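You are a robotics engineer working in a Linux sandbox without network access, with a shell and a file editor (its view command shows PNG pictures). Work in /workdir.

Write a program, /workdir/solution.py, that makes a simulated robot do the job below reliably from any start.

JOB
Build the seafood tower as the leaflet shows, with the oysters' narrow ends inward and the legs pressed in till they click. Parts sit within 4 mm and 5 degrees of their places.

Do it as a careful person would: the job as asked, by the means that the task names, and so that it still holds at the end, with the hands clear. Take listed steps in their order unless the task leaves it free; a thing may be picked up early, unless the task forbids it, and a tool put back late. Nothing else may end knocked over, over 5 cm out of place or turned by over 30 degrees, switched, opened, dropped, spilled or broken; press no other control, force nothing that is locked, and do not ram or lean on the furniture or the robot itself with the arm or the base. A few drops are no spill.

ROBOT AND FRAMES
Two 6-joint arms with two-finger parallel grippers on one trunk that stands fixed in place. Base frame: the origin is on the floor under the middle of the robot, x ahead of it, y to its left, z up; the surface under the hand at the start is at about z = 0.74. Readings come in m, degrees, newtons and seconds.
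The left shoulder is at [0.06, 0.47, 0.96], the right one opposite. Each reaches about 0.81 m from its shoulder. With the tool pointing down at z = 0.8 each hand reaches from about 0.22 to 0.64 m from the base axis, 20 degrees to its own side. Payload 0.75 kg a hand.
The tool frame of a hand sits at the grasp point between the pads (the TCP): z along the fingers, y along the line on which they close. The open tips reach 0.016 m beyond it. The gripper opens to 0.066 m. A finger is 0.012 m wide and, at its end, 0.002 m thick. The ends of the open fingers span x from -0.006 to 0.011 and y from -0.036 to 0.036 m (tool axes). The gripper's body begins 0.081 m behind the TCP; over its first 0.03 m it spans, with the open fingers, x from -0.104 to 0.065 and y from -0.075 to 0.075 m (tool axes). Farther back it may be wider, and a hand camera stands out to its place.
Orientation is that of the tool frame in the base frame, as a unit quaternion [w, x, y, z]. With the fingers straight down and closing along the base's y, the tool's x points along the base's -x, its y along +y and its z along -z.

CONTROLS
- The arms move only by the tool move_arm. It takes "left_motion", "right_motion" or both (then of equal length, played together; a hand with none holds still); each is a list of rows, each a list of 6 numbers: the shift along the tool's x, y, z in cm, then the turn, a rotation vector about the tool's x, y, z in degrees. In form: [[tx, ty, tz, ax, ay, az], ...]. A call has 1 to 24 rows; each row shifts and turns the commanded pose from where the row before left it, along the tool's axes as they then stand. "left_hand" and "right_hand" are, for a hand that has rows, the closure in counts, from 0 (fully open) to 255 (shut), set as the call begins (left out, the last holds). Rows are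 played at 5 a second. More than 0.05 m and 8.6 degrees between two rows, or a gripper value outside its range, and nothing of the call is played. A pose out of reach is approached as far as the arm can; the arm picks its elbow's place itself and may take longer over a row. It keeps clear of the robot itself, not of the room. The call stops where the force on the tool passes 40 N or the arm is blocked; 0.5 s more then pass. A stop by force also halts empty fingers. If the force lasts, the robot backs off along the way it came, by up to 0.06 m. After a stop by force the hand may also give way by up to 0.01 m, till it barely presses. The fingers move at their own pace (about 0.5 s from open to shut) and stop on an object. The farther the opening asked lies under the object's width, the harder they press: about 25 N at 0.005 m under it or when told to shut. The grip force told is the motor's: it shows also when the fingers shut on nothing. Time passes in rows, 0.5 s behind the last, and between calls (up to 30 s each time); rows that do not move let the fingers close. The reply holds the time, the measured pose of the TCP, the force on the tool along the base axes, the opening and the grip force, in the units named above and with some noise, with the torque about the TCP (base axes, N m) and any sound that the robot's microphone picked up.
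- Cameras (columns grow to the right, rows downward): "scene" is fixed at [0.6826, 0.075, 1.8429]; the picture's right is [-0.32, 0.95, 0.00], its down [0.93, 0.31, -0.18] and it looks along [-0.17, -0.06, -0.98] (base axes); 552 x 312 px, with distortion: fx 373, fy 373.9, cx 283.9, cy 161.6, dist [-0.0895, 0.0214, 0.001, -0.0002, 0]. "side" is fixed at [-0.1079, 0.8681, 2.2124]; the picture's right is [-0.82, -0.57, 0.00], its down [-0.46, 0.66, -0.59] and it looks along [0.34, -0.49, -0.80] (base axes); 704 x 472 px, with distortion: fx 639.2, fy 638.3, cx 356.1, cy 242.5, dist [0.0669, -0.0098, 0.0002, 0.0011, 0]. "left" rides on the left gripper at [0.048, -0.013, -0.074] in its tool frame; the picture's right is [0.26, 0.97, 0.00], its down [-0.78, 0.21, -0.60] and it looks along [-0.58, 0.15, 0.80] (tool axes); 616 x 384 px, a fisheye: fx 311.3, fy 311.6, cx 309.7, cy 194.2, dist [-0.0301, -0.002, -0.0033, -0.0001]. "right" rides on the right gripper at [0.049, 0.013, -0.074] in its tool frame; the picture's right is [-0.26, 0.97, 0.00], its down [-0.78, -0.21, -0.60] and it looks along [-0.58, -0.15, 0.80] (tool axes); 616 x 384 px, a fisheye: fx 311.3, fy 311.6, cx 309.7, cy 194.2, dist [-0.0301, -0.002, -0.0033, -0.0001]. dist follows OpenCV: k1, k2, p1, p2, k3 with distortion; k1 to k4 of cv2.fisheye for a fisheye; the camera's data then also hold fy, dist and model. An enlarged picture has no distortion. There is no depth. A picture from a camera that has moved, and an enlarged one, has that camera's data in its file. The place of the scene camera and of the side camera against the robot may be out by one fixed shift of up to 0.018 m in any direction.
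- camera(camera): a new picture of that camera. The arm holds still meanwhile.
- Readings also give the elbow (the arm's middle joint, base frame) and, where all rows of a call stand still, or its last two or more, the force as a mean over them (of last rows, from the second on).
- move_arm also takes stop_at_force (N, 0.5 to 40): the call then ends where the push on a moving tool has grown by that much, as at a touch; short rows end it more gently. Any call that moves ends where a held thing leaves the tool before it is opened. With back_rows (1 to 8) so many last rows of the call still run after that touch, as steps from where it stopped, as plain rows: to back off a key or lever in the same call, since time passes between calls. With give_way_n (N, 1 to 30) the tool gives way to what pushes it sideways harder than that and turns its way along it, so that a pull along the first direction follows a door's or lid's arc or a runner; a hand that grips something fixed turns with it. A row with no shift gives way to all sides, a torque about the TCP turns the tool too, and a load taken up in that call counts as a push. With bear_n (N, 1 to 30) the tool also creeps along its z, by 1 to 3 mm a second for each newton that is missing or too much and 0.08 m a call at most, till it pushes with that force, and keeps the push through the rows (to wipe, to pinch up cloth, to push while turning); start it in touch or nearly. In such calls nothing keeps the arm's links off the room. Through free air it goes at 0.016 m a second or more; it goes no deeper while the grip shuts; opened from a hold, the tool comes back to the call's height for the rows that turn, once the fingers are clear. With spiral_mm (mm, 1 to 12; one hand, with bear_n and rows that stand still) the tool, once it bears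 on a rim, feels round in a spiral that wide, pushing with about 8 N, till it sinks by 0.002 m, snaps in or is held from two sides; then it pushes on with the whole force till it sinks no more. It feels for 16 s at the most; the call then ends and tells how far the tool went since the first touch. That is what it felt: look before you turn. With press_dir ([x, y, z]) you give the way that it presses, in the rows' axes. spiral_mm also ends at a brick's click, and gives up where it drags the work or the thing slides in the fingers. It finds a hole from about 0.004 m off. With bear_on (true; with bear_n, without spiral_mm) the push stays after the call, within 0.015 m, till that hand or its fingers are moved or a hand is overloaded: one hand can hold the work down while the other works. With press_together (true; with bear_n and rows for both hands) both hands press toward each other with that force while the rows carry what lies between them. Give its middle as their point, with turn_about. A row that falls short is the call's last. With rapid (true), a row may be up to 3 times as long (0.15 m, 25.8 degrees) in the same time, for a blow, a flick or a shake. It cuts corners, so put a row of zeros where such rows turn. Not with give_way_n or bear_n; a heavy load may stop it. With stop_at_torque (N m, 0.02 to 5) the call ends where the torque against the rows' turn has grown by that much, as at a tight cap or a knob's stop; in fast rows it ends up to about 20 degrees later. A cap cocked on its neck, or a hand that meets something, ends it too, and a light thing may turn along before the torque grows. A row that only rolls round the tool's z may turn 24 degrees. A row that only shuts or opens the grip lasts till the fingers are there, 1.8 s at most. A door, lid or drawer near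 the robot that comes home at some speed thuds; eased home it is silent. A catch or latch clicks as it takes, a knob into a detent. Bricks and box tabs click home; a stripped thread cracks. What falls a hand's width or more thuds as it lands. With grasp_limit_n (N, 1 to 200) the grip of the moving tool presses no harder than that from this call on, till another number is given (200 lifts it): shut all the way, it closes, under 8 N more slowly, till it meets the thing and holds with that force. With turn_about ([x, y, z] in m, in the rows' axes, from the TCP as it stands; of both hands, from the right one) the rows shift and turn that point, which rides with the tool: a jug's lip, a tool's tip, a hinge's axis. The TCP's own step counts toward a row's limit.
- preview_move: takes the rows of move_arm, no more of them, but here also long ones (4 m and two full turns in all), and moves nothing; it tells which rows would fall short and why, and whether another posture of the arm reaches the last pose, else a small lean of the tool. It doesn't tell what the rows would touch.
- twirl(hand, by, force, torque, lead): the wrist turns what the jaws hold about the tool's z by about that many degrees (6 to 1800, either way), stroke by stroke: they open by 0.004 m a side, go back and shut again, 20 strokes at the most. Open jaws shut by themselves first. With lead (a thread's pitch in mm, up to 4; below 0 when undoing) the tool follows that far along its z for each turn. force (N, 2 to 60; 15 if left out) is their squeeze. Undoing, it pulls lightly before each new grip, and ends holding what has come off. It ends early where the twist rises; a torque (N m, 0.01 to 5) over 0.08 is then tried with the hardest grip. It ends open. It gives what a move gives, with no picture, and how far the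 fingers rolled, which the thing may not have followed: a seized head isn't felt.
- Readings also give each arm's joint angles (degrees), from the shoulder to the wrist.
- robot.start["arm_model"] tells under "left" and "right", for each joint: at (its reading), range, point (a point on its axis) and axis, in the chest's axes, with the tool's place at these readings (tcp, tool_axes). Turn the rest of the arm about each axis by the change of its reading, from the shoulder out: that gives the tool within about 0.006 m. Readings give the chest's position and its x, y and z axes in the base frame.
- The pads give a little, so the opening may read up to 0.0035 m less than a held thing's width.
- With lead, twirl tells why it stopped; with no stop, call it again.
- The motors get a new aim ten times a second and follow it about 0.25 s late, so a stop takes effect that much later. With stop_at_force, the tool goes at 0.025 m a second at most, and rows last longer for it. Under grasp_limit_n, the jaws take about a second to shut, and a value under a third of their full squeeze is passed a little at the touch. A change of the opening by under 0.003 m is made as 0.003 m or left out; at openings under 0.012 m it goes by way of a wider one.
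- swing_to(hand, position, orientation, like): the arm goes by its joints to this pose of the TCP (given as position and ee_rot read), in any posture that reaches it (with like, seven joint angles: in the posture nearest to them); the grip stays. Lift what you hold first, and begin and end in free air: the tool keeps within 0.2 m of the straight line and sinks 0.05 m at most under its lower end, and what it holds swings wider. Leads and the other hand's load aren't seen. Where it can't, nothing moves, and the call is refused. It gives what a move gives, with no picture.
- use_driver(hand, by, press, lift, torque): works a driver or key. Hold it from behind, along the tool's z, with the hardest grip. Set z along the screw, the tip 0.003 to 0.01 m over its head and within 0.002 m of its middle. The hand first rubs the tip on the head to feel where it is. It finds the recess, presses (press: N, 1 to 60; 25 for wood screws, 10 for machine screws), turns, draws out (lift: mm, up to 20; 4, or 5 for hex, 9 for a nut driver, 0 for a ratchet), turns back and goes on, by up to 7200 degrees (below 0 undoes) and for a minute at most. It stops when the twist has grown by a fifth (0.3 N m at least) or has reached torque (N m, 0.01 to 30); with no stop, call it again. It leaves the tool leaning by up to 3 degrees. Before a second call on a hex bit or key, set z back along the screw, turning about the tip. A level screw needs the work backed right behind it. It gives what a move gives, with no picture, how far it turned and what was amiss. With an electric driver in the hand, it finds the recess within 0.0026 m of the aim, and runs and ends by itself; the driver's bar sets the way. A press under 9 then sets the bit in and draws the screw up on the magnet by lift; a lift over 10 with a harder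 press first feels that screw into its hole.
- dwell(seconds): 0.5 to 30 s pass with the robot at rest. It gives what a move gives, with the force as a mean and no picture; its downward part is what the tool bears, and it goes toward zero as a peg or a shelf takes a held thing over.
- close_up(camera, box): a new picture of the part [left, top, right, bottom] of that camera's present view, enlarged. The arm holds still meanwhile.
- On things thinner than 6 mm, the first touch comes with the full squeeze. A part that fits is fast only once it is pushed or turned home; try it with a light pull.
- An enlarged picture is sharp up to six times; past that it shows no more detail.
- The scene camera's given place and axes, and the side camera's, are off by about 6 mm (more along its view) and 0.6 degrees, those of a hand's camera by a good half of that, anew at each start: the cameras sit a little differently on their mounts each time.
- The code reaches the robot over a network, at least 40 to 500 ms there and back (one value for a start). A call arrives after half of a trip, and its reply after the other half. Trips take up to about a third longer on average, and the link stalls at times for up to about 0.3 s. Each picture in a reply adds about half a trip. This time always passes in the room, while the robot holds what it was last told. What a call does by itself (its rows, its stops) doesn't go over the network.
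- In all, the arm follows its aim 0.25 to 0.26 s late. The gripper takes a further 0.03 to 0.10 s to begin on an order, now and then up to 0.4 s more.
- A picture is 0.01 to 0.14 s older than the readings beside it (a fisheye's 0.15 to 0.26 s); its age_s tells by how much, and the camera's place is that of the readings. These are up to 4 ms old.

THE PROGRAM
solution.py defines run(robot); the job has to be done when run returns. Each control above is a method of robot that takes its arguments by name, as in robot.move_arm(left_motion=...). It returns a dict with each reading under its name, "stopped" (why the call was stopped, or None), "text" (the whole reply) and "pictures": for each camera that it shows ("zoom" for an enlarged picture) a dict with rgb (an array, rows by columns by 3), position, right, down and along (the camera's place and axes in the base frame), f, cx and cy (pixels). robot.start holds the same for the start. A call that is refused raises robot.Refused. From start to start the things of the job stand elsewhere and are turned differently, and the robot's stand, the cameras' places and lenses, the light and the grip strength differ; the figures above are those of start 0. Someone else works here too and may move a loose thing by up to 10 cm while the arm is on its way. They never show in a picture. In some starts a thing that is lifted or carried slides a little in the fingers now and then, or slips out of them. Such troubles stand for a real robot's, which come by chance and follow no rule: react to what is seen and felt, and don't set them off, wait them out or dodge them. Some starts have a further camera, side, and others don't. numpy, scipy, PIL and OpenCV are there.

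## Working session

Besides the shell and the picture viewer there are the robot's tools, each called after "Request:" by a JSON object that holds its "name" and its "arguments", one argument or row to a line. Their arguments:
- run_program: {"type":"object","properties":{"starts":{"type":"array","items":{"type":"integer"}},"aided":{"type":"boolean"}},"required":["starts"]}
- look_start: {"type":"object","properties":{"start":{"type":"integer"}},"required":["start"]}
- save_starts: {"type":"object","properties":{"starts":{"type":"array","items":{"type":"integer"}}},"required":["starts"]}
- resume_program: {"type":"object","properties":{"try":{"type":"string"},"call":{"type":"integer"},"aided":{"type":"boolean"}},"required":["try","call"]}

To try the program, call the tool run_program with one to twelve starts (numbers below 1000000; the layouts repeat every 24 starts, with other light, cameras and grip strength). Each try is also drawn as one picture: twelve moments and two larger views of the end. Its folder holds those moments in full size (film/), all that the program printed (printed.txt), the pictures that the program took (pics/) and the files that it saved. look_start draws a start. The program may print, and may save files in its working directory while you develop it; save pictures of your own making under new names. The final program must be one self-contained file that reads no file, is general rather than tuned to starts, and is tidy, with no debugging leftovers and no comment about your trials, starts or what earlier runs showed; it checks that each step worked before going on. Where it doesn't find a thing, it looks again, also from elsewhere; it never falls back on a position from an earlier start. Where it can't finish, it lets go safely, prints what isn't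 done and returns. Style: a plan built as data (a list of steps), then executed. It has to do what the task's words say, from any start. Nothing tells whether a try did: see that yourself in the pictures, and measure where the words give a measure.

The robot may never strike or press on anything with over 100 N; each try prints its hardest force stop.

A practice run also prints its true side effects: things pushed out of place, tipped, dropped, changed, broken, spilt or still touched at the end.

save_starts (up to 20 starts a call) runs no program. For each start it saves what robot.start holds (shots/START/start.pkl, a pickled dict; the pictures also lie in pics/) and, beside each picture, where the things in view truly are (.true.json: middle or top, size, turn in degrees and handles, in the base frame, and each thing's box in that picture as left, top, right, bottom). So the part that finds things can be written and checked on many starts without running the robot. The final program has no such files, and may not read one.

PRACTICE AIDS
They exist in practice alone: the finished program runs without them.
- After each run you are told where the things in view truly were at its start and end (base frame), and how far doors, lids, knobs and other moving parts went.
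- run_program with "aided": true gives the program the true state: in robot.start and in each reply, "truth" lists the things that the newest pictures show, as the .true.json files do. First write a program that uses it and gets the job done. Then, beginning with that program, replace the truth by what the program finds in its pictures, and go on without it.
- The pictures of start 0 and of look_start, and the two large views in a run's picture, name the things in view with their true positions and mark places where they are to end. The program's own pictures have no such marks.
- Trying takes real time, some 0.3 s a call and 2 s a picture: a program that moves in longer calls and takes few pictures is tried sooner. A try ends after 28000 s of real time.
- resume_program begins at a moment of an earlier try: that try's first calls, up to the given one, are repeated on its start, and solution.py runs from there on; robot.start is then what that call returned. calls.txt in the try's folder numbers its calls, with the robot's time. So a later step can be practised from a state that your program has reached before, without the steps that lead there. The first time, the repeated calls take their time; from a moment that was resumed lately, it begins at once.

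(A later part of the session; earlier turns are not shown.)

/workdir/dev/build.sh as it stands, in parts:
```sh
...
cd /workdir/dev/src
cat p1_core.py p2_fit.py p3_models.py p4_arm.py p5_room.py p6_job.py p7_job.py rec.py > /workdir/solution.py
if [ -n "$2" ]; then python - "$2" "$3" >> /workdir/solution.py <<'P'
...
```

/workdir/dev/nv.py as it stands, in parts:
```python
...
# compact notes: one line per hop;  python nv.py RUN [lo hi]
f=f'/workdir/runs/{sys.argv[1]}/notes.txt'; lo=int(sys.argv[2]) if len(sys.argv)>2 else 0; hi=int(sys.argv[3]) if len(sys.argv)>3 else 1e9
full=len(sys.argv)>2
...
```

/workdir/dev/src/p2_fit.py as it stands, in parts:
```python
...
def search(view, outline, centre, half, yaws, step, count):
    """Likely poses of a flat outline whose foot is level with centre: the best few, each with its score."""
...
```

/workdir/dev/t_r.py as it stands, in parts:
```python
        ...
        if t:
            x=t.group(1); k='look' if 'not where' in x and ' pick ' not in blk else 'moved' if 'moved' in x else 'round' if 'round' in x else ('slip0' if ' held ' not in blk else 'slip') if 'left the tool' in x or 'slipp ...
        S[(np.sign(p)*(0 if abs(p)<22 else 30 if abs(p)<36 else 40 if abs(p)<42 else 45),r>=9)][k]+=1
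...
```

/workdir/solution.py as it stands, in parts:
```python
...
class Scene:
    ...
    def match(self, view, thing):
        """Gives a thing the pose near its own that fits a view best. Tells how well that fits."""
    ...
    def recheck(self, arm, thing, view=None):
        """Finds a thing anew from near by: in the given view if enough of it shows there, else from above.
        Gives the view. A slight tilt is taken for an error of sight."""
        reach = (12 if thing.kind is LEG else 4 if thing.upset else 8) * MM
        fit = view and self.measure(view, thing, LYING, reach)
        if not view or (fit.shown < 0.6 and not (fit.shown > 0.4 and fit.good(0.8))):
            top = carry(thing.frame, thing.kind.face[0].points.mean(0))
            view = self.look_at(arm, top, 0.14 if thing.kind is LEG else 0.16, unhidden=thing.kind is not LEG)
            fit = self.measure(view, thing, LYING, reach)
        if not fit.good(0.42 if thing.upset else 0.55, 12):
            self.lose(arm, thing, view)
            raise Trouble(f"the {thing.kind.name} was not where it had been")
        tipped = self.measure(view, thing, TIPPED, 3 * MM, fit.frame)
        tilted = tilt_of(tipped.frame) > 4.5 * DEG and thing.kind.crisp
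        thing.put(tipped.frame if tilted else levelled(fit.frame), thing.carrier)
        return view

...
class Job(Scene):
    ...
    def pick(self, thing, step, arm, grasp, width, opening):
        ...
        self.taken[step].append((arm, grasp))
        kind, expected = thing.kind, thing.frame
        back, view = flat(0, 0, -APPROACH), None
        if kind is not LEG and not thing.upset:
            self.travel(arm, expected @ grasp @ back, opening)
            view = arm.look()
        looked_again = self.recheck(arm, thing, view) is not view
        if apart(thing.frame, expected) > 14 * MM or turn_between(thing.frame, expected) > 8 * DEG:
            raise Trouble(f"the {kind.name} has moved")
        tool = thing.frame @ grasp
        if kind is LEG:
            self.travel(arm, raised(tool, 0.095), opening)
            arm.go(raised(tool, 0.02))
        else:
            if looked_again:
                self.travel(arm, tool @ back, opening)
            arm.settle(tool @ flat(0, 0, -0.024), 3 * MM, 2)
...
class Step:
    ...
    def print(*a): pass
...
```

```bash
cd /workdir/runs; python - <<'E'
import glob,re,collections
C=collections.Counter(); M=collections.Counter(); n=0
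for f in sorted(glob.glob('0[12]*/notes.txt')+glob.glob('035*/notes.txt')):
    s=open(f).read()
    if 'plan' not in s or 'def fall' in open(f.replace('notes.txt','solution.py')).read(): continue
    n+=1; kind=None; seen=set()
    for l in s.split('\n'):
        m=re.match(r'\d+ plan (right )?(\w+)',l)
        if m: kind=m.group(2)
        if 'TROUBLE' in l and ('left the tool' in l or 'slipped' in l) and ('s',kind) not in seen: C[kind]+=1; seen.add(('s',kind))
        if 'TROUBLE' in l and ('not where' in l or 'has moved' in l) and ('m',kind) not in seen and ('s',kind) not in seen: M[kind]+=1; seen.add(('m',kind))
print(n,'slips',dict(C),'moved',dict(M))
E
python ../dev/nv.py 035_start108 305 345 | cut -c1-300
```

```text
62 slips {'mussel': 7, 'prawn': 4, 'oyster': 9, 'small': 1, 'lemon': 1} moved {'leg': 1, 'mussel': 4, 'oyster': 9, 'prawn': 5, 'lemon': 2, 'sauce': 1}
 le100 pick1.5 [1.5 0.1 0.2] -2.1 G44 le98 H[1 -1 -1] [0 0 0] >7 le98 H[0 0 0] [0 0 0] >7 pl62 !!320 the right arm stopped in row 5 (right hand): the held thing left the tool; the commanded p >7 le98 H[2 2 4] [2 -2 0] >12 pl75 place1.2 [-1 1.1 -0.3] -0.9 le100 pl85 =le1.8/0
330 lemon half R 0 0 46 61 0 0 le100 pick1.2 [-0.5 0.8 0.8] -1.1 G44 le98 H[1 0 -1] [0 -1 0] >13 le100 H[0 0 0] [0 0 0] >0 pl89
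```

Request:
{"name": "run_program", "arguments": {
  "starts": [109,114,118,119,120,121,122,123,124,125,126,127],
  "aided": true
}}

```text
start 109: the program ran to its end; ended at 2338 s after 1059 calls; force stops 0; side effects: none; picture: runs/037_start109/film.png
truly, at the start (base frame, m): large ice platter middle [0.457, -0.107, 0.76], turned -176.0 degrees; oyster middle [0.382, 0.301, 0.755], turned 6.0 degrees; oyster middle [0.383, 0.218, 0.755], turned -6.0 degrees; oyster middle [0.385, 0.135, 0.755], turned 4.0 degrees; oyster middle [0.474, 0.302, 0.755], turned -3.0 degrees; oyster middle [0.475, 0.219, 0.755], turned 9.0 degrees; oyster middle [0.477, 0.136, 0.755], turned -2.0 degrees; lemon half middle [0.385, -0.322, 0.755], turned -90.0 degrees; lemon half middle [0.385, -0.388, 0.755], turned -90.0 degrees; lemon half middle [0.385, -0.454, 0.755], turned -90.0 degrees; sauce pot middle [0.385, -0.52, 0.761], turned -90.0 degrees; small ice dish middle [0.555, -0.39, 0.777], turned -90.0 degrees; prawn middle [0.553, 0.306, 0.752], turned 7.0 degrees; mussel middle [0.733, 0.227, 0.749], turned -147.0 degrees; prawn middle [0.555, 0.223, 0.752], turned -4.0 degrees; mussel middle [0.728, 0.314, 0.749], turned -16.0 degrees
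truly, at the end (base frame, m): large ice platter middle [0.457, -0.107, 0.76], turned -176.0 degrees; oyster middle [0.362, -0.115, 0.771], turned -178.0 degrees; oyster middle [0.416, -0.192, 0.771], turned -117.0 degrees; oyster middle [0.511, -0.185, 0.771], turned -55.0 degrees; oyster middle [0.405, -0.03, 0.771], turned 125.0 degrees; oyster middle [0.501, -0.022, 0.771], turned 67.0 degrees; oyster middle [0.553, -0.099, 0.771], turned 5.0 degrees; lemon half middle [0.45, 0.006, 0.771], turned -161.0 degrees; lemon half middle [0.559, -0.154, 0.771], turned 123.0 degrees; lemon half middle [0.365, -0.168, 0.771], turned -146.0 degrees; sauce pot middle [0.456, -0.106, 0.777], turned -86.0 degrees; small ice dish middle [0.467, -0.101, 0.904], turned -56.0 degrees; prawn middle [0.409, -0.084, 0.892], turned 153.0 degrees; mussel middle [0.415, -0.135, 0.892], turned -146.0 degrees; prawn middle [0.461, -0.16, 0.892], turned -87.0 degrees; mussel middle [0.454, -0.056, 0.892], turned 95.0 degrees
3 troubles 1058 EVAL sa1 1.4mm 0deg z0 t0 | oy6 2.4mm 3deg z0 t0 | le3 2.5mm 0deg z0 t0 | sm1 1.3mm 0deg z0 t0 | pr2 2.5mm 1deg z2 t0 | mu2 1.1mm 1deg z2 t0

start 114: the program ran to its end; ended at 1556 s after 769 calls; force stops 0; side effects: none; picture: runs/037_start114/film.png
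truly, at the start (base frame, m): large ice platter middle [0.418, -0.154, 0.76], turned -90.0 degrees; oyster middle [0.281, 0.258, 0.755], turned 2.0 degrees; oyster middle [0.276, 0.175, 0.755], turned -10.0 degrees; oyster middle [0.271, 0.092, 0.755], turned 0.0 degrees; oyster middle [0.373, 0.252, 0.755], turned -7.0 degrees; oyster middle [0.368, 0.169, 0.755], turned 5.0 degrees; oyster middle [0.363, 0.087, 0.755], turned -6.0 degrees; lemon half middle [0.271, -0.369, 0.755], turned -89.0 degrees; lemon half middle [0.272, -0.435, 0.755], turned -89.0 degrees; lemon half middle [0.273, -0.501, 0.755], turned -89.0 degrees; sauce pot middle [0.274, -0.567, 0.761], turned -89.0 degrees; small ice dish middle [0.442, -0.435, 0.777], turned -89.0 degrees; prawn middle [0.452, 0.25, 0.752], turned 3.0 degrees; mussel middle [0.642, 0.219, 0.749], turned 129.0 degrees; prawn middle [0.448, 0.167, 0.752], turned -8.0 degrees; mussel middle [0.622, 0.144, 0.749], turned 171.0 degrees
truly, at the end (base frame, m): large ice platter middle [0.418, -0.155, 0.76], turned -91.0 degrees; oyster middle [0.336, -0.106, 0.771], turned 149.0 degrees; oyster middle [0.335, -0.201, 0.771], turned -151.0 degrees; oyster middle [0.417, -0.249, 0.771], turned -90.0 degrees; oyster middle [0.421, -0.061, 0.771], turned 89.0 degrees; oyster middle [0.5, -0.108, 0.771], turned 29.0 degrees; oyster middle [0.498, -0.203, 0.771], turned -31.0 degrees; lemon half middle [0.475, -0.057, 0.771], turned 16.0 degrees; lemon half middle [0.475, -0.252, 0.771], turned -90.0 degrees; lemon half middle [0.306, -0.152, 0.771], turned -168.0 degrees; sauce pot middle [0.417, -0.154, 0.777], turned -90.0 degrees; small ice dish middle [0.43, -0.155, 0.904], turned -91.0 degrees; prawn middle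 [0.393, -0.108, 0.892], turned 119.0 degrees; mussel middle [0.368, -0.154, 0.892], turned 179.0 degrees; prawn middle [0.394, -0.201, 0.892], turned -121.0 degrees; mussel middle [0.445, -0.11, 0.892], turned 59.0 degrees
3 troubles 768 EVAL sa1 1.4mm 0deg z0 t0 | oy6 1.7mm 1deg z0 t0 | le3 2.9mm 0deg z0 t0 | sm1 1.5mm 0deg z0 t0 | pr2 1.2mm 0deg z2 t0 | mu2 1.3mm 0deg z2 t0

start 118: the program ran to its end; ended at 1572 s after 787 calls; force stops 0; side effects: none; picture: runs/037_start118/film.png
truly, at the start (base frame, m): large ice platter middle [0.532, -0.101, 0.76], turned -94.0 degrees; oyster middle [0.391, 0.298, 0.755], turned 5.0 degrees; oyster middle [0.391, 0.215, 0.755], turned -7.0 degrees; oyster middle [0.378, 0.133, 0.755], turned -8.0 degrees; oyster middle [0.483, 0.298, 0.755], turned -4.0 degrees; oyster middle [0.483, 0.215, 0.755], turned 8.0 degrees; oyster middle [0.483, 0.132, 0.755], turned -3.0 degrees; lemon half middle [0.385, -0.322, 0.755], turned -90.0 degrees; lemon half middle [0.385, -0.388, 0.755], turned -90.0 degrees; lemon half middle [0.385, -0.454, 0.755], turned -90.0 degrees; sauce pot middle [0.385, -0.52, 0.761], turned -90.0 degrees; small ice dish middle [0.555, -0.39, 0.777], turned -90.0 degrees; prawn middle [0.563, 0.3, 0.752], turned 6.0 degrees; mussel middle [0.629, 0.298, 0.753], turned -6.0 degrees; prawn middle [0.563, 0.217, 0.752], turned -5.0 degrees; mussel middle [0.629, 0.215, 0.753], turned 4.0 degrees
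truly, at the end (base frame, m): large ice platter middle [0.532, -0.101, 0.76], turned -94.0 degrees; oyster middle [0.454, -0.047, 0.771], turned 145.0 degrees; oyster middle [0.446, -0.143, 0.771], turned -154.0 degrees; oyster middle [0.527, -0.194, 0.771], turned -94.0 degrees; oyster middle [0.541, -0.007, 0.771], turned 86.0 degrees; oyster middle [0.617, -0.058, 0.771], turned 26.0 degrees; oyster middle [0.609, -0.155, 0.771], turned -33.0 degrees; lemon half middle [0.597, -0.009, 0.771], turned -35.0 degrees; lemon half middle [0.581, -0.201, 0.771], turned 71.0 degrees; lemon half middle [0.42, -0.093, 0.771], turned -4.0 degrees; sauce pot middle [0.532, -0.1, 0.777], turned -79.0 degrees; small ice dish middle [0.526, -0.11, 0.904], turned 146.0 degrees; prawn middle [0.585, -0.103, 0.892], turned -6.0 degrees; mussel middle [0.561, -0.058, 0.892], turned 55.0 degrees; prawn middle [0.51, -0.054, 0.892], turned 115.0 degrees; mussel middle [0.482, -0.096, 0.892], turned 177.0 degrees
0 troubles 786 EVAL sa1 1.0mm 0deg z0 t0 | oy6 2.5mm 1deg z0 t0 | le3 2.5mm 0deg z0 t0 | sm1 0.3mm 0deg z0 t0 | pr2 2.8mm 2deg z2 t0 | mu2 2.0mm 1deg z2 t0

start 119: the program ran to its end; ended at 1958 s after 900 calls; force stops 0; side effects: none; picture: runs/037_start119/film.png
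truly, at the start (base frame, m): large ice platter middle [0.509, -0.053, 0.76], turned -91.0 degrees; oyster middle [0.426, 0.357, 0.755], turned 4.0 degrees; oyster middle [0.425, 0.274, 0.755], turned -8.0 degrees; oyster middle [0.412, 0.17, 0.755], turned 123.0 degrees; oyster middle [0.518, 0.356, 0.755], turned -5.0 degrees; oyster middle [0.517, 0.273, 0.755], turned 7.0 degrees; oyster middle [0.516, 0.19, 0.755], turned -4.0 degrees; lemon half middle [0.426, -0.27, 0.755], turned -91.0 degrees; lemon half middle [0.425, -0.336, 0.755], turned -91.0 degrees; lemon half middle [0.424, -0.402, 0.755], turned -91.0 degrees; sauce pot middle [0.423, -0.468, 0.761], turned -91.0 degrees; small ice dish middle [0.594, -0.34, 0.777], turned -91.0 degrees; prawn middle [0.598, 0.357, 0.752], turned 5.0 degrees; mussel middle [0.751, 0.265, 0.749], turned -86.0 degrees; prawn middle [0.597, 0.274, 0.752], turned -6.0 degrees; mussel middle [0.67, 0.37, 0.753], turned -7.0 degrees
truly, at the end (base frame, m): large ice platter middle [0.508, -0.053, 0.76], turned -91.0 degrees; oyster middle [0.427, -0.005, 0.771], turned 148.0 degrees; oyster middle [0.427, -0.097, 0.771], turned -150.0 degrees; oyster middle [0.507, -0.149, 0.771], turned -91.0 degrees; oyster middle [0.509, 0.041, 0.771], turned 88.0 degrees; oyster middle [0.593, -0.007, 0.771], turned 30.0 degrees; oyster middle [0.591, -0.102, 0.771], turned -31.0 degrees; lemon half middle [0.566, 0.043, 0.771], turned -122.0 degrees; lemon half middle [0.564, -0.152, 0.771], turned -92.0 degrees; lemon half middle [0.398, -0.051, 0.771], turned -1.0 degrees; sauce pot middle [0.51, -0.052, 0.777], turned -91.0 degrees; small ice dish middle [0.52, -0.054, 0.904], turned -91.0 degrees; prawn middle [0.483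, -0.007, 0.892], turned 119.0 degrees; mussel middle [0.535, -0.009, 0.892], turned 59.0 degrees; prawn middle [0.48, -0.099, 0.892], turned -122.0 degrees; mussel middle [0.457, -0.052, 0.892], turned 179.0 degrees
2 troubles 899 EVAL sa1 2.2mm 0deg z0 t0 | oy6 2.9mm 1deg z0 t0 | le3 2.0mm 0deg z0 t0 | sm1 1.7mm 0deg z0 t0 | pr2 3.6mm 1deg z2 t0 | mu2 1.8mm 0deg z2 t0

start 120: the program ran to its end; ended at 2016 s after 909 calls; force stops 0; side effects: none; picture: runs/037_start120/film.png
truly, at the start (base frame, m): large ice platter middle [0.528, -0.055, 0.76], turned -93.0 degrees; oyster middle [0.367, 0.366, 0.755], turned 63.0 degrees; oyster middle [0.376, 0.269, 0.755], turned -8.0 degrees; oyster middle [0.374, 0.186, 0.755], turned 2.0 degrees; oyster middle [0.47, 0.349, 0.755], turned -5.0 degrees; oyster middle [0.468, 0.266, 0.755], turned 7.0 degrees; oyster middle [0.466, 0.183, 0.755], turned -4.0 degrees; lemon half middle [0.4, -0.275, 0.755], turned -97.0 degrees; lemon half middle [0.392, -0.341, 0.755], turned -97.0 degrees; lemon half middle [0.384, -0.406, 0.755], turned -97.0 degrees; sauce pot middle [0.376, -0.472, 0.761], turned -97.0 degrees; small ice dish middle [0.56, -0.364, 0.777], turned -97.0 degrees; prawn middle [0.549, 0.35, 0.752], turned 5.0 degrees; mussel middle [0.616, 0.281, 0.753], turned -128.0 degrees; prawn middle [0.548, 0.266, 0.752], turned -6.0 degrees; mussel middle [0.745, 0.262, 0.749], turned -114.0 degrees
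truly, at the end (base frame, m): large ice platter middle [0.529, -0.054, 0.76], turned -94.0 degrees; oyster middle [0.451, -0.003, 0.771], turned 147.0 degrees; oyster middle [0.443, -0.098, 0.771], turned -154.0 degrees; oyster middle [0.524, -0.148, 0.771], turned -93.0 degrees; oyster middle [0.535, 0.039, 0.771], turned 85.0 degrees; oyster middle [0.616, -0.011, 0.771], turned 27.0 degrees; oyster middle [0.609, -0.107, 0.771], turned -33.0 degrees; lemon half middle [0.589, 0.04, 0.771], turned -116.0 degrees; lemon half middle [0.578, -0.156, 0.771], turned -101.0 degrees; lemon half middle [0.416, -0.048, 0.771], turned -27.0 degrees; sauce pot middle [0.529, -0.053, 0.777], turned 3.0 degrees; small ice dish middle [0.523, -0.044, 0.904], turned 26.0 degrees; prawn middle [0.502, -0.098, 0.892], turned -123.0 degrees; mussel middle [0.479, -0.051, 0.892], turned -179.0 degrees; prawn middle [0.581, -0.059, 0.892], turned -4.0 degrees; mussel middle [0.551, -0.098, 0.892], turned -65.0 degrees
7 troubles 908 EVAL sa1 1.0mm 0deg z0 t0 | oy6 2.4mm 1deg z0 t0 | le3 2.9mm 0deg z0 t0 | sm1 1.5mm 0deg z0 t0 | pr2 3.4mm 1deg z2 t0 | mu2 2.5mm 5deg z2 t0

start 121: the program ran to its end; ended at 1489 s after 728 calls; force stops 0; side effects: none; picture: runs/037_start121/film.png
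truly, at the start (base frame, m): large ice platter middle [0.386, -0.152, 0.76], turned -89.0 degrees; oyster middle [0.291, 0.248, 0.755], turned 5.0 degrees; oyster middle [0.291, 0.165, 0.755], turned -7.0 degrees; oyster middle [0.296, 0.07, 0.755], turned 104.0 degrees; oyster middle [0.383, 0.248, 0.755], turned -4.0 degrees; oyster middle [0.383, 0.165, 0.755], turned 8.0 degrees; oyster middle [0.383, 0.082, 0.755], turned -3.0 degrees; lemon half middle [0.3, -0.376, 0.755], turned -92.0 degrees; lemon half middle [0.298, -0.442, 0.755], turned -92.0 degrees; lemon half middle [0.295, -0.508, 0.755], turned -92.0 degrees; sauce pot middle [0.292, -0.574, 0.761], turned -92.0 degrees; small ice dish middle [0.467, -0.451, 0.777], turned -92.0 degrees; prawn middle [0.463, 0.25, 0.752], turned 6.0 degrees; mussel middle [0.539, 0.232, 0.753], turned 30.0 degrees; prawn middle [0.463, 0.167, 0.752], turned -5.0 degrees; mussel middle [0.645, 0.101, 0.749], turned 43.0 degrees
truly, at the end (base frame, m): large ice platter middle [0.386, -0.152, 0.76], turned -90.0 degrees; oyster middle [0.301, -0.105, 0.771], turned 151.0 degrees; oyster middle [0.303, -0.201, 0.771], turned -149.0 degrees; oyster middle [0.387, -0.246, 0.771], turned -90.0 degrees; oyster middle [0.385, -0.055, 0.771], turned 90.0 degrees; oyster middle [0.469, -0.102, 0.771], turned 31.0 degrees; oyster middle [0.468, -0.198, 0.771], turned -30.0 degrees; lemon half middle [0.44, -0.054, 0.771], turned -151.0 degrees; lemon half middle [0.442, -0.248, 0.771], turned -91.0 degrees; lemon half middle [0.274, -0.153, 0.771], turned -167.0 degrees; sauce pot middle [0.385, -0.15, 0.777], turned -88.0 degrees; small ice dish middle [0.397, -0.152, 0.904], turned -90.0 degrees; prawn middle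 [0.356, -0.108, 0.892], turned 119.0 degrees; mussel middle [0.334, -0.151, 0.892], turned -179.0 degrees; prawn middle [0.362, -0.197, 0.892], turned -119.0 degrees; mussel middle [0.411, -0.106, 0.892], turned 61.0 degrees
1 troubles 727 EVAL sa1 2.2mm 0deg z0 t0 | oy6 2.8mm 1deg z0 t0 | le3 2.2mm 0deg z0 t0 | sm1 0.5mm 0deg z0 t0 | pr2 2.9mm 1deg z2 t0 | mu2 2.1mm 1deg z2 t0

start 122: the program ran to its end; ended at 1997 s after 810 calls; force stops 0; side effects: none; picture: runs/037_start122/film.png
truly, at the start (base frame, m): large ice platter middle [0.429, -0.046, 0.76], turned -87.0 degrees; oyster middle [0.329, 0.347, 0.755], turned 4.0 degrees; oyster middle [0.328, 0.264, 0.755], turned -8.0 degrees; oyster middle [0.327, 0.181, 0.755], turned 2.0 degrees; oyster middle [0.421, 0.346, 0.755], turned -5.0 degrees; oyster middle [0.42, 0.263, 0.755], turned 7.0 degrees; oyster middle [0.419, 0.18, 0.755], turned -4.0 degrees; lemon half middle [0.326, -0.275, 0.755], turned -88.0 degrees; lemon half middle [0.328, -0.341, 0.755], turned -88.0 degrees; lemon half middle [0.331, -0.407, 0.755], turned -88.0 degrees; sauce pot middle [0.333, -0.473, 0.761], turned -88.0 degrees; small ice dish middle [0.498, -0.337, 0.777], turned -88.0 degrees; prawn middle [0.494, 0.366, 0.752], turned -98.0 degrees; mussel middle [0.724, 0.292, 0.749], turned 24.0 degrees; prawn middle [0.5, 0.264, 0.752], turned -6.0 degrees; mussel middle [0.566, 0.261, 0.753], turned 3.0 degrees
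truly, at the end (base frame, m): large ice platter middle [0.429, -0.046, 0.76], turned -87.0 degrees; oyster middle [0.345, -0.003, 0.771], turned 152.0 degrees; oyster middle [0.349, -0.095, 0.771], turned -147.0 degrees; oyster middle [0.432, -0.141, 0.771], turned -86.0 degrees; oyster middle [0.423, 0.047, 0.771], turned 92.0 degrees; oyster middle [0.507, 0.004, 0.771], turned 32.0 degrees; oyster middle [0.513, -0.092, 0.771], turned -26.0 degrees; lemon half middle [0.479, 0.053, 0.771], turned -117.0 degrees; lemon half middle [0.488, -0.141, 0.771], turned -85.0 degrees; lemon half middle [0.317, -0.05, 0.771], turned -174.0 degrees; sauce pot middle [0.429, -0.046, 0.777], turned -84.0 degrees; small ice dish middle [0.441, -0.046, 0.904], turned -87.0 degrees; prawn middle [0.406, -0.095, 0.892], turned -117.0 degrees; mussel middle [0.38, -0.048, 0.892], turned -177.0 degrees; prawn middle [0.483, -0.043, 0.892], turned 2.0 degrees; mussel middle [0.458, -0.09, 0.892], turned -60.0 degrees
1 troubles 809 EVAL sa1 0.0mm 0deg z0 t0 | oy6 2.9mm 1deg z0 t0 | le3 2.3mm 0deg z0 t0 | sm1 1.6mm 0deg z0 t0 | pr2 1.7mm 1deg z2 t0 | mu2 1.3mm 3deg z2 t0

start 123: the program ran to its end; ended at 1506 s after 665 calls; force stops 0; side effects: none; picture: runs/037_start123/film.png
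truly, at the start (base frame, m): large ice platter middle [0.38, -0.054, 0.76], turned -86.0 degrees; oyster middle [0.284, 0.354, 0.755], turned 5.0 degrees; oyster middle [0.284, 0.271, 0.755], turned -7.0 degrees; oyster middle [0.284, 0.188, 0.755], turned 3.0 degrees; oyster middle [0.376, 0.354, 0.755], turned -4.0 degrees; oyster middle [0.376, 0.271, 0.755], turned 8.0 degrees; oyster middle [0.376, 0.188, 0.755], turned -3.0 degrees; lemon half middle [0.285, -0.272, 0.755], turned -90.0 degrees; lemon half middle [0.285, -0.338, 0.755], turned -90.0 degrees; lemon half middle [0.285, -0.404, 0.755], turned -90.0 degrees; sauce pot middle [0.285, -0.47, 0.761], turned -90.0 degrees; small ice dish middle [0.455, -0.34, 0.777], turned -90.0 degrees; prawn middle [0.456, 0.357, 0.752], turned 6.0 degrees; mussel middle [0.639, 0.202, 0.749], turned -18.0 degrees; prawn middle [0.456, 0.273, 0.752], turned -5.0 degrees; mussel middle [0.522, 0.272, 0.753], turned 4.0 degrees
truly, at the end (base frame, m): large ice platter middle [0.38, -0.054, 0.76], turned -86.0 degrees; oyster middle [0.293, -0.014, 0.771], turned 154.0 degrees; oyster middle [0.303, -0.108, 0.771], turned -145.0 degrees; oyster middle [0.388, -0.149, 0.771], turned -85.0 degrees; oyster middle [0.372, 0.038, 0.771], turned 94.0 degrees; oyster middle [0.459, -0.003, 0.771], turned 37.0 degrees; oyster middle [0.465, -0.097, 0.771], turned -23.0 degrees; lemon half middle [0.429, 0.048, 0.771], turned 123.0 degrees; lemon half middle [0.443, -0.147, 0.771], turned -86.0 degrees; lemon half middle [0.268, -0.063, 0.771], turned -12.0 degrees; sauce pot middle [0.379, -0.054, 0.777], turned -86.0 degrees; small ice dish middle [0.391, -0.053, 0.904], turned -86.0 degrees; prawn middle [0.349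, -0.011, 0.892], turned 126.0 degrees; mussel middle [0.33, -0.058, 0.892], turned -176.0 degrees; prawn middle [0.359, -0.103, 0.892], turned -116.0 degrees; mussel middle [0.401, -0.009, 0.892], turned 64.0 degrees
2 troubles 664 EVAL sa1 1.0mm 0deg z0 t0 | oy6 3.1mm 3deg z0 t0 | le3 1.3mm 0deg z0 t0 | sm1 0.6mm 0deg z0 t0 | pr2 0.9mm 2deg z2 t0 | mu2 2.2mm 0deg z2 t0

start 124: the program ran to its end; ended at 1943 s after 838 calls; force stops 0; side effects: none; picture: runs/037_start124/film.png
truly, at the start (base frame, m): large ice platter middle [0.434, -0.056, 0.76], turned -90.0 degrees; oyster middle [0.325, 0.36, 0.755], turned 4.0 degrees; oyster middle [0.323, 0.277, 0.755], turned -8.0 degrees; oyster middle [0.321, 0.194, 0.755], turned 2.0 degrees; oyster middle [0.417, 0.358, 0.755], turned -5.0 degrees; oyster middle [0.415, 0.275, 0.755], turned 7.0 degrees; oyster middle [0.413, 0.192, 0.755], turned -4.0 degrees; lemon half middle [0.335, -0.272, 0.755], turned -90.0 degrees; lemon half middle [0.335, -0.338, 0.755], turned -90.0 degrees; lemon half middle [0.324, -0.403, 0.755], turned 1.0 degrees; sauce pot middle [0.335, -0.47, 0.761], turned -90.0 degrees; small ice dish middle [0.505, -0.34, 0.777], turned -90.0 degrees; prawn middle [0.497, 0.358, 0.752], turned 5.0 degrees; mussel middle [0.563, 0.354, 0.753], turned -7.0 degrees; prawn middle [0.495, 0.275, 0.752], turned -6.0 degrees; mussel middle [0.689, 0.188, 0.749], turned -177.0 degrees
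truly, at the end (base frame, m): large ice platter middle [0.434, -0.056, 0.76], turned -90.0 degrees; oyster middle [0.353, -0.007, 0.771], turned 149.0 degrees; oyster middle [0.352, -0.102, 0.771], turned -150.0 degrees; oyster middle [0.432, -0.15, 0.771], turned -90.0 degrees; oyster middle [0.435, 0.039, 0.771], turned 90.0 degrees; oyster middle [0.516, -0.008, 0.771], turned 30.0 degrees; oyster middle [0.515, -0.102, 0.771], turned -31.0 degrees; lemon half middle [0.491, 0.042, 0.771], turned -108.0 degrees; lemon half middle [0.491, -0.153, 0.771], turned -91.0 degrees; lemon half middle [0.323, -0.054, 0.771], turned 89.0 degrees; sauce pot middle [0.434, -0.057, 0.777], turned -91.0 degrees; small ice dish middle [0.428, -0.065, 0.904], turned 150.0 degrees; prawn middle [0.488, -0.052, 0.892], turned -3.0 degrees; mussel middle [0.46, -0.098, 0.892], turned -60.0 degrees; prawn middle [0.406, -0.009, 0.892], turned 120.0 degrees; mussel middle [0.387, -0.055, 0.892], turned 180.0 degrees
3 troubles 837 EVAL sa1 1.0mm 0deg z0 t0 | oy6 2.2mm 1deg z0 t0 | le3 2.2mm 0deg z0 t0 | sm1 0.8mm 0deg z0 t0 | pr2 2.9mm 3deg z2 t0 | mu2 4.8mm 0deg z2 t0

start 125: the program ran to its end; ended at 1715 s after 788 calls; force stops 0; side effects: none; picture: runs/037_start125/film.png
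truly, at the start (base frame, m): large ice platter middle [0.428, -0.054, 0.76], turned -86.0 degrees; oyster middle [0.327, 0.359, 0.755], turned 157.0 degrees; oyster middle [0.339, 0.261, 0.755], turned -8.0 degrees; oyster middle [0.338, 0.178, 0.755], turned 2.0 degrees; oyster middle [0.432, 0.343, 0.755], turned -5.0 degrees; oyster middle [0.431, 0.26, 0.755], turned 7.0 degrees; oyster middle [0.43, 0.177, 0.755], turned -4.0 degrees; lemon half middle [0.33, -0.275, 0.755], turned -92.0 degrees; lemon half middle [0.328, -0.341, 0.755], turned -92.0 degrees; lemon half middle [0.326, -0.407, 0.755], turned -92.0 degrees; sauce pot middle [0.323, -0.473, 0.761], turned -92.0 degrees; small ice dish middle [0.497, -0.349, 0.777], turned -92.0 degrees; prawn middle [0.511, 0.344, 0.752], turned 5.0 degrees; mussel middle [0.703, 0.262, 0.749], turned -55.0 degrees; prawn middle [0.511, 0.261, 0.752], turned -6.0 degrees; mussel middle [0.728, 0.35, 0.749], turned 168.0 degrees
truly, at the end (base frame, m): large ice platter middle [0.427, -0.055, 0.76], turned -86.0 degrees; oyster middle [0.343, -0.015, 0.771], turned 154.0 degrees; oyster middle [0.35, -0.108, 0.771], turned -145.0 degrees; oyster middle [0.435, -0.149, 0.771], turned -85.0 degrees; oyster middle [0.42, 0.038, 0.771], turned 94.0 degrees; oyster middle [0.507, -0.002, 0.771], turned 33.0 degrees; oyster middle [0.513, -0.098, 0.771], turned -25.0 degrees; lemon half middle [0.476, 0.046, 0.771], turned 123.0 degrees; lemon half middle [0.489, -0.148, 0.771], turned -87.0 degrees; lemon half middle [0.316, -0.061, 0.771], turned -177.0 degrees; sauce pot middle [0.426, -0.056, 0.777], turned -87.0 degrees; small ice dish middle [0.439, -0.054, 0.904], turned -86.0 degrees; prawn middle [0.397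, -0.013, 0.892], turned 124.0 degrees; mussel middle [0.451, -0.009, 0.892], turned 64.0 degrees; prawn middle [0.407, -0.101, 0.892], turned -116.0 degrees; mussel middle [0.378, -0.059, 0.892], turned -178.0 degrees
0 troubles 787 EVAL sa1 1.4mm 0deg z0 t0 | oy6 2.2mm 1deg z0 t0 | le3 2.0mm 0deg z0 t0 | sm1 1.5mm 0deg z0 t0 | pr2 2.3mm 0deg z2 t0 | mu2 0.8mm 2deg z2 t0

start 126: the program ran to its end; ended at 1629 s after 763 calls; force stops 0; side effects: none; picture: runs/037_start126/film.png
truly, at the start (base frame, m): large ice platter middle [0.43, -0.061, 0.76], turned -90.0 degrees; oyster middle [0.308, 0.354, 0.755], turned 28.0 degrees; oyster middle [0.329, 0.259, 0.755], turned -6.0 degrees; oyster middle [0.33, 0.176, 0.755], turned 4.0 degrees; oyster middle [0.42, 0.343, 0.755], turned -3.0 degrees; oyster middle [0.421, 0.26, 0.755], turned 9.0 degrees; oyster middle [0.422, 0.177, 0.755], turned -2.0 degrees; lemon half middle [0.335, -0.272, 0.755], turned -90.0 degrees; lemon half middle [0.335, -0.338, 0.755], turned -90.0 degrees; lemon half middle [0.335, -0.404, 0.755], turned -90.0 degrees; sauce pot middle [0.335, -0.47, 0.761], turned -90.0 degrees; small ice dish middle [0.505, -0.34, 0.777], turned -90.0 degrees; prawn middle [0.5, 0.346, 0.752], turned 7.0 degrees; mussel middle [0.576, 0.326, 0.753], turned -155.0 degrees; prawn middle [0.501, 0.262, 0.752], turned -4.0 degrees; mussel middle [0.567, 0.261, 0.753], turned 5.0 degrees
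truly, at the end (base frame, m): large ice platter middle [0.43, -0.061, 0.76], turned -91.0 degrees; oyster middle [0.349, -0.014, 0.771], turned 150.0 degrees; oyster middle [0.349, -0.107, 0.771], turned -151.0 degrees; oyster middle [0.429, -0.156, 0.771], turned -90.0 degrees; oyster middle [0.432, 0.033, 0.771], turned 90.0 degrees; oyster middle [0.512, -0.016, 0.771], turned 29.0 degrees; oyster middle [0.514, -0.11, 0.771], turned -31.0 degrees; lemon half middle [0.485, 0.034, 0.771], turned -135.0 degrees; lemon half middle [0.486, -0.158, 0.771], turned -91.0 degrees; lemon half middle [0.318, -0.061, 0.771], turned -1.0 degrees; sauce pot middle [0.43, -0.061, 0.777], turned -60.0 degrees; small ice dish middle [0.441, -0.061, 0.904], turned -91.0 degrees; prawn middle [0.403, -0.016, 0.892], turned 120.0 degrees; mussel middle [0.382, -0.061, 0.892], turned 179.0 degrees; prawn middle [0.403, -0.108, 0.892], turned -120.0 degrees; mussel middle [0.456, -0.107, 0.892], turned -63.0 degrees
2 troubles 762 EVAL sa1 0.0mm 0deg z0 t0 | oy6 2.6mm 1deg z0 t0 | le3 2.9mm 0deg z0 t0 | sm1 0.5mm 0deg z0 t0 | pr2 1.6mm 1deg z2 t0 | mu2 2.7mm 2deg z2 t0

start 127: the program ran to its end; ended at 1521 s after 773 calls; force stops 0; side effects: none; picture: runs/037_start127/film.png
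truly, at the start (base frame, m): large ice platter middle [0.435, -0.043, 0.76], turned -87.0 degrees; oyster middle [0.279, 0.352, 0.755], turned 7.0 degrees; oyster middle [0.282, 0.269, 0.755], turned -5.0 degrees; oyster middle [0.273, 0.188, 0.755], turned -77.0 degrees; oyster middle [0.371, 0.355, 0.755], turned -2.0 degrees; oyster middle [0.374, 0.272, 0.755], turned 10.0 degrees; oyster middle [0.377, 0.189, 0.755], turned -1.0 degrees; lemon half middle [0.301, -0.272, 0.755], turned -92.0 degrees; lemon half middle [0.329, -0.337, 0.755], turned 95.0 degrees; lemon half middle [0.296, -0.404, 0.755], turned -92.0 degrees; sauce pot middle [0.294, -0.47, 0.761], turned -92.0 degrees; small ice dish middle [0.468, -0.347, 0.777], turned -92.0 degrees; prawn middle [0.45, 0.36, 0.752], turned 8.0 degrees; mussel middle [0.664, 0.335, 0.749], turned -21.0 degrees; prawn middle [0.454, 0.277, 0.752], turned -3.0 degrees; mussel middle [0.52, 0.277, 0.753], turned 6.0 degrees
truly, at the end (base frame, m): large ice platter middle [0.434, -0.044, 0.76], turned -87.0 degrees; oyster middle [0.349, -0.002, 0.771], turned 154.0 degrees; oyster middle [0.355, -0.097, 0.771], turned -146.0 degrees; oyster middle [0.441, -0.141, 0.771], turned -87.0 degrees; oyster middle [0.427, 0.05, 0.771], turned 93.0 degrees; oyster middle [0.512, 0.007, 0.771], turned 33.0 degrees; oyster middle [0.52, -0.087, 0.771], turned -27.0 degrees; lemon half middle [0.486, 0.056, 0.771], turned 61.0 degrees; lemon half middle [0.496, -0.137, 0.771], turned 98.0 degrees; lemon half middle [0.322, -0.049, 0.771], turned -14.0 degrees; sauce pot middle [0.434, -0.045, 0.777], turned -89.0 degrees; small ice dish middle [0.429, -0.055, 0.904], turned 153.0 degrees; prawn middle [0.486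, -0.041, 0.892], turned 1.0 degrees; mussel middle [0.456, 0.0, 0.892], turned 63.0 degrees; prawn middle [0.404, -0.001, 0.892], turned 124.0 degrees; mussel middle [0.462, -0.088, 0.892], turned -56.0 degrees
4 troubles 772 EVAL sa1 1.0mm 0deg z0 t0 | oy6 2.9mm 1deg z0 t0 | le3 1.4mm 0deg z0 t0 | sm1 1.7mm 0deg z0 t0 | pr2 1.0mm 2deg z2 t0 | mu2 0.9mm 1deg z2 t0
```

```bash
cd /workdir/dev; python nv.py 037_start124 660 900 | cut -c1-420; echo; python nv.py 037_start120 770 910 | cut -c1-420
```

```text
 pr100 H[0 0 0] [-1 0 0] >0 sm53/31@661 place0.5 [1.3 0.8 4.9] 1.6 pr96 sm78 =pr1.5/-2 pr96 =pr0.9/-1 pr96 =pr1.9/-0 =pr1.4/-2
674 mussel L 29 10 27 42 80 129 mu100 pick1.4 [0.4 0.2 1.3] -0.1 G25 mu100 H[0 2 -1] [-1 0 -1] >6 mu100 H[0 0 0] [0 0 0] >6 sm77 place1.1 [1.1 -0.5 0.4] 3 mu100 sm70 =mu3.5/-0 =mu3.5/-0 =mu3.5/-0
698 mussel R 0 0 27 42 6 12 mu100 pick0.9 [-0.5 0.6 -0.5] 0 G30 !!713 the fingers did not get round the mussel alone =mu2.0/-0 mu100 sm78 =mu3.3/-0 =mu3.3/-0 =mu3.3/-0
716 mussel R 0 0 27 42 28 57 mu100 pick0.8 [-0.7 0.5 0.2] -0.6 G30 !!725 the fingers did not get round the mussel alone =mu2.5/-0 mu100 sm77 =mu3.4/-0 =mu3.4/-0 =mu2.9/-0 mu100 sm75 =mu3.3/-0 mu100 roll-0.6 1 1 [0.2 0.5 0.8] =mu3.3/-0
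733 mussel L 0 0 27 42 0 76 mu100 pick0.3 [0 0.2 0.3] 0.7 G25 mu104 H[0 0 -1] [0 0 0] >REST92 mu100 H[1 0 2] [0 -3 0] >REST76 place0.8 [-0.5 1.3 -0.3] -0.4
752 mussel R 0 0 27 42 0 6 mu100 pick1.2 [0.8 0.9 -0.2] 0 G24 mu98 H[0 -1 0] [0 0 -1] >22 mu100 H[0 0 0] [0 0 0] >6 sm83 place1.4 [0.6 0.4 4] 2.7 mu100 sm89 =mu1.3/0 mu100 roll0.8 1 0.9 [0 -0.6 0.8] =mu1.3/0
775 mussel L 30 0 55 66 81 252 mu100 pick0.7 [-0.4 0.6 0.2] -0.1 G54 mu100 H[0 0 -1] [0 0 1] >REST114 mu100 H[0 0 0] [0 0 0] >REST98 place1.1 [-0.2 -0.5 0.5] 0.8
800 mussel R -20 0 27 42 14 27 mu98 pick1.1 [-1.1 0.4 0.2] 0 G26 mu100 H[1 -1 1] [-1 0 0] >10 mu100 H[0 0 0] [0 0 0] >0 sm76 place1.4 [0.4 1.1 -0.2] 2.6 mu100 sm90 =mu1.3/-0 mu100 roll0 1 1 [0.1 0.5 0.9] =mu1.3/-0 pr96 =pr1.1/-1 mu100 =mu0.8/0 pr100 mu100 =mu3.6/-0 pr94 =pr1.9/-0 =pr1.7/-2 mu100 =mu1.4/-0 mu100 sm68 =mu3.2/-0 mu100 roll-0.9 1 1 [0.2 0.5 0.9] =mu3.2/-0 EVALsa1 1mm 0deg z0 t0 | oy6 2.2mm 1deg z0 t0 | l

 mu100 pick1.3 [-0.9 0.9 0.2] -0.4 G29 !!779 the fingers did not get round the mussel alone =mu4.5/12
779 mussel R -20 0 27 42 80 161 mu100 pick1.8 [1.6 0.1 0.6] 0.9 G29 !!788 the right arm stopped in row 5 (right hand): the held thing left the tool; the commanded p =mu3.9/10
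792 mussel R 30 0 27 42 110 219 mu100 pick1.8 [-0.5 0.1 -1.7] -1.3 G30 !!803 the right arm stopped in row 5 (right hand): the held thing left the tool; the commanded p =mu3.6/10
808 mussel R -30 0 27 42 132 264 mu100 pick1.6 [-1.2 0.7 -0.7] -0.9 G30 !!818 the right arm stopped in row 5 (right hand): the held thing left the tool; the commanded p =mu2.5/4 mu100 sm72 =mu0.4/4 mu100 roll-1.2 1 0.8 [0.1 0.6 0.8] =mu0.4/4
826 mussel L -40 0 55 66 96 327 mu89 pick4.4 [2.5 -0.1 3.7] -0.5 G54 mu78 H[-1 -1 0] [-2 1 0] >REST152 mu78 H[0 0 0] [-1 0 0] >REST152 place1.2 [0.7 -0.8 4] 2.4
848 mussel R -15 -10 27 42 35 82 mu100 pick1.4 [-1.2 0.2 0.7] -0.5 G26 mu100 H[-1 0 0] [-1 0 1] >22 mu100 H[0 0 0] [0 0 0] >11 sm67 place1.3 [-0.3 0.7 2.6] -0.5 mu100 sm59 =mu1.0/-4 =mu1.0/-4 =mu1.0/-4
869 mussel R 15 10 27 42 45 92 mu100 pick0.9 [0.1 0.7 0.6] -0.2 G26 mu100 H[0 1 0] [1 0 1] >14 mu100 H[0 0 0] [0 0 0] >15 sm82 place1.1 [0.1 0.8 0.6] 3.8 mu100 sm62 =mu1.5/-2 mu100 roll1.7 1 0.8 [0 -0.5 0.8] =mu1.5/-2 mu100 pr90 =pr2.8/-0 mu100 =mu1.4/-2 pr92 =pr2.5/-0 mu100 =mu0.5/5 mu0/0@897 pr88 =pr2.7/2 mu100 mu100 sm58 =mu0.8/2 mu100 roll0.1 1 1 [-0.1 0.6 0.8] =mu0.8/2 mu100 sm69 =mu0.1/4 mu100 roll-1.1 1 0.9 [0
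```

```bash
cd /workdir/dev; cat > t_u.py <<'E'
import glob,re,collections,numpy as np,sys
nums=lambda s:[float(x) for x in re.findall(r'-?\d+\.?\d*',s)]
R=collections.defaultdict(list); G=collections.defaultdict(list)
for f in [f for a in sys.argv[1:] for f in sorted(glob.glob(f'/workdir/runs/{a}*/notes.txt'))]:
    prev=None
    for blk in open(f).read().split('STATE'):
        m=re.search(r'\d+ plan (oyster|prawn|mussel|lemon half|sauce pot) (left|right) (-?\d+) (-?\d+) ([\d.]+) ([\d.]+)',blk)
        if not m: continue
        k=m.group(1); hops=re.findall(r'hop (\w+)',blk); pl=re.findall(r'\d+ place (.*)',blk)
        g=re.search(r' gap ([\d.]+)',blk); pk=re.findall(r'\d+ pick (.*)',blk)
        if g and prev==k and float(m.group(5))<46: G[k].append((float(g.group(1)),nums(pk[-1])[3]))
        prev=None
        if hops and hops[-1]=='True' and pl:
            r=re.search(r'result (.*)',blk[blk.rindex(' place '):])
            if r:
                v=nums(r.group(1)); p=nums(pl[-1]); R[k].append((p[3],p[4],np.hypot(v[0],v[1]),abs(v[5]),v[0],v[1],abs(int(m.group(3))),np.hypot(p[1],p[2]),float(m.group(5))))
                if np.hypot(v[0],v[1])>2.66 or (abs(v[5])>3.3 and k[0] in 'opm'): prev=k
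for k,v in R.items():
    v=np.array(v); print(k,len(v),'zmiss pct',np.percentile(v[:,0],[5,25,50,75,95]).round(1),'err pct',np.percentile(v[:,2],[50,75,90,97]).round(1),'ang',np.percentile(v[:,3],[50,75,90,97]).round(1),'mean xy',v[:,4:6].mean(0).round(1))
    for lo,hi in((-9,0),(0,1.5),(1.5,3),(3,99)):
        s=(v[:,0]>=lo)&(v[:,0]<hi)
        if s.sum() and k[0] in 'pm': print('   z',lo,hi,s.sum(),'F',v[s,1].mean().round(1),'err',v[s,2].mean().round(1),'ang',v[s,3].mean().round(1),'bad',((v[s,2]>2.66)|(v[s,3]>3.3)).mean().round(2))
    print('   repick gaps',sorted(round(g[0]) for g in G[k]))
E
python t_u.py 033 034 035 037
```

```text
sauce pot 50 zmiss pct [-0.8 -0.3 -0.   0.1  0.6] err pct [1.2 1.7 2.1 3. ] ang [1.000e-01 2.000e-01 3.010e+01 1.288e+02] mean xy [-0.2  0.2]
   repick gaps []
oyster 289 zmiss pct [-1.9 -1.  -0.5  0.1  2. ] err pct [1.5 2.1 2.5 3.3] ang [0.4 0.7 1.3 1.9] mean xy [-0.2  0.1]
   repick gaps [42, 42, 42, 42, 42, 42, 42, 43, 43, 43, 43, 43, 43, 43, 43, 43, 43, 44, 44, 44, 44, 44, 50]
lemon half 136 zmiss pct [-1.  -0.4 -0.1  0.4  1.5] err pct [1.3 1.7 2.1 2.6] ang [ 89.8 105.  135.8 164.5] mean xy [-0.  -0.3]
   repick gaps []
prawn 135 zmiss pct [-0.5  0.7  2.4  3.6  5. ] err pct [1.5 2.  2.5 3.3] ang [1.1 1.7 2.5 3.3] mean xy [-0.2 -0.4]
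   z -9 0 14 F -0.1 err 1.9 ang 1.4 bad 0.07
   z 0 1.5 32 F 0.6 err 1.6 ang 1.2 bad 0.12
   z 1.5 3 35 F 1.8 err 1.6 ang 1.5 bad 0.09
   z 3 99 54 F 3.3 err 1.5 ang 1.0 bad 0.13
   repick gaps [29, 30, 31, 31, 31, 31, 31, 31, 31, 32, 32, 32, 32, 46]
mussel 101 zmiss pct [-0.1  0.8  1.8  2.7  4.9] err pct [1.3 1.7 2.4 3.1] ang [0.4 1.1 2.3 3.8] mean xy [ 0.1 -0. ]
   z -9 0 7 F 0.5 err 1.3 ang 0.5 bad 0.0
   z 0 1.5 36 F 1.5 err 1.5 ang 0.6 bad 0.11
   z 1.5 3 39 F 2.1 err 1.2 ang 1.3 bad 0.15
   z 3 99 19 F 2.8 err 1.4 ang 1.0 bad 0.05
   repick gaps [25, 26, 26, 26, 26, 26, 29, 30, 30]
```

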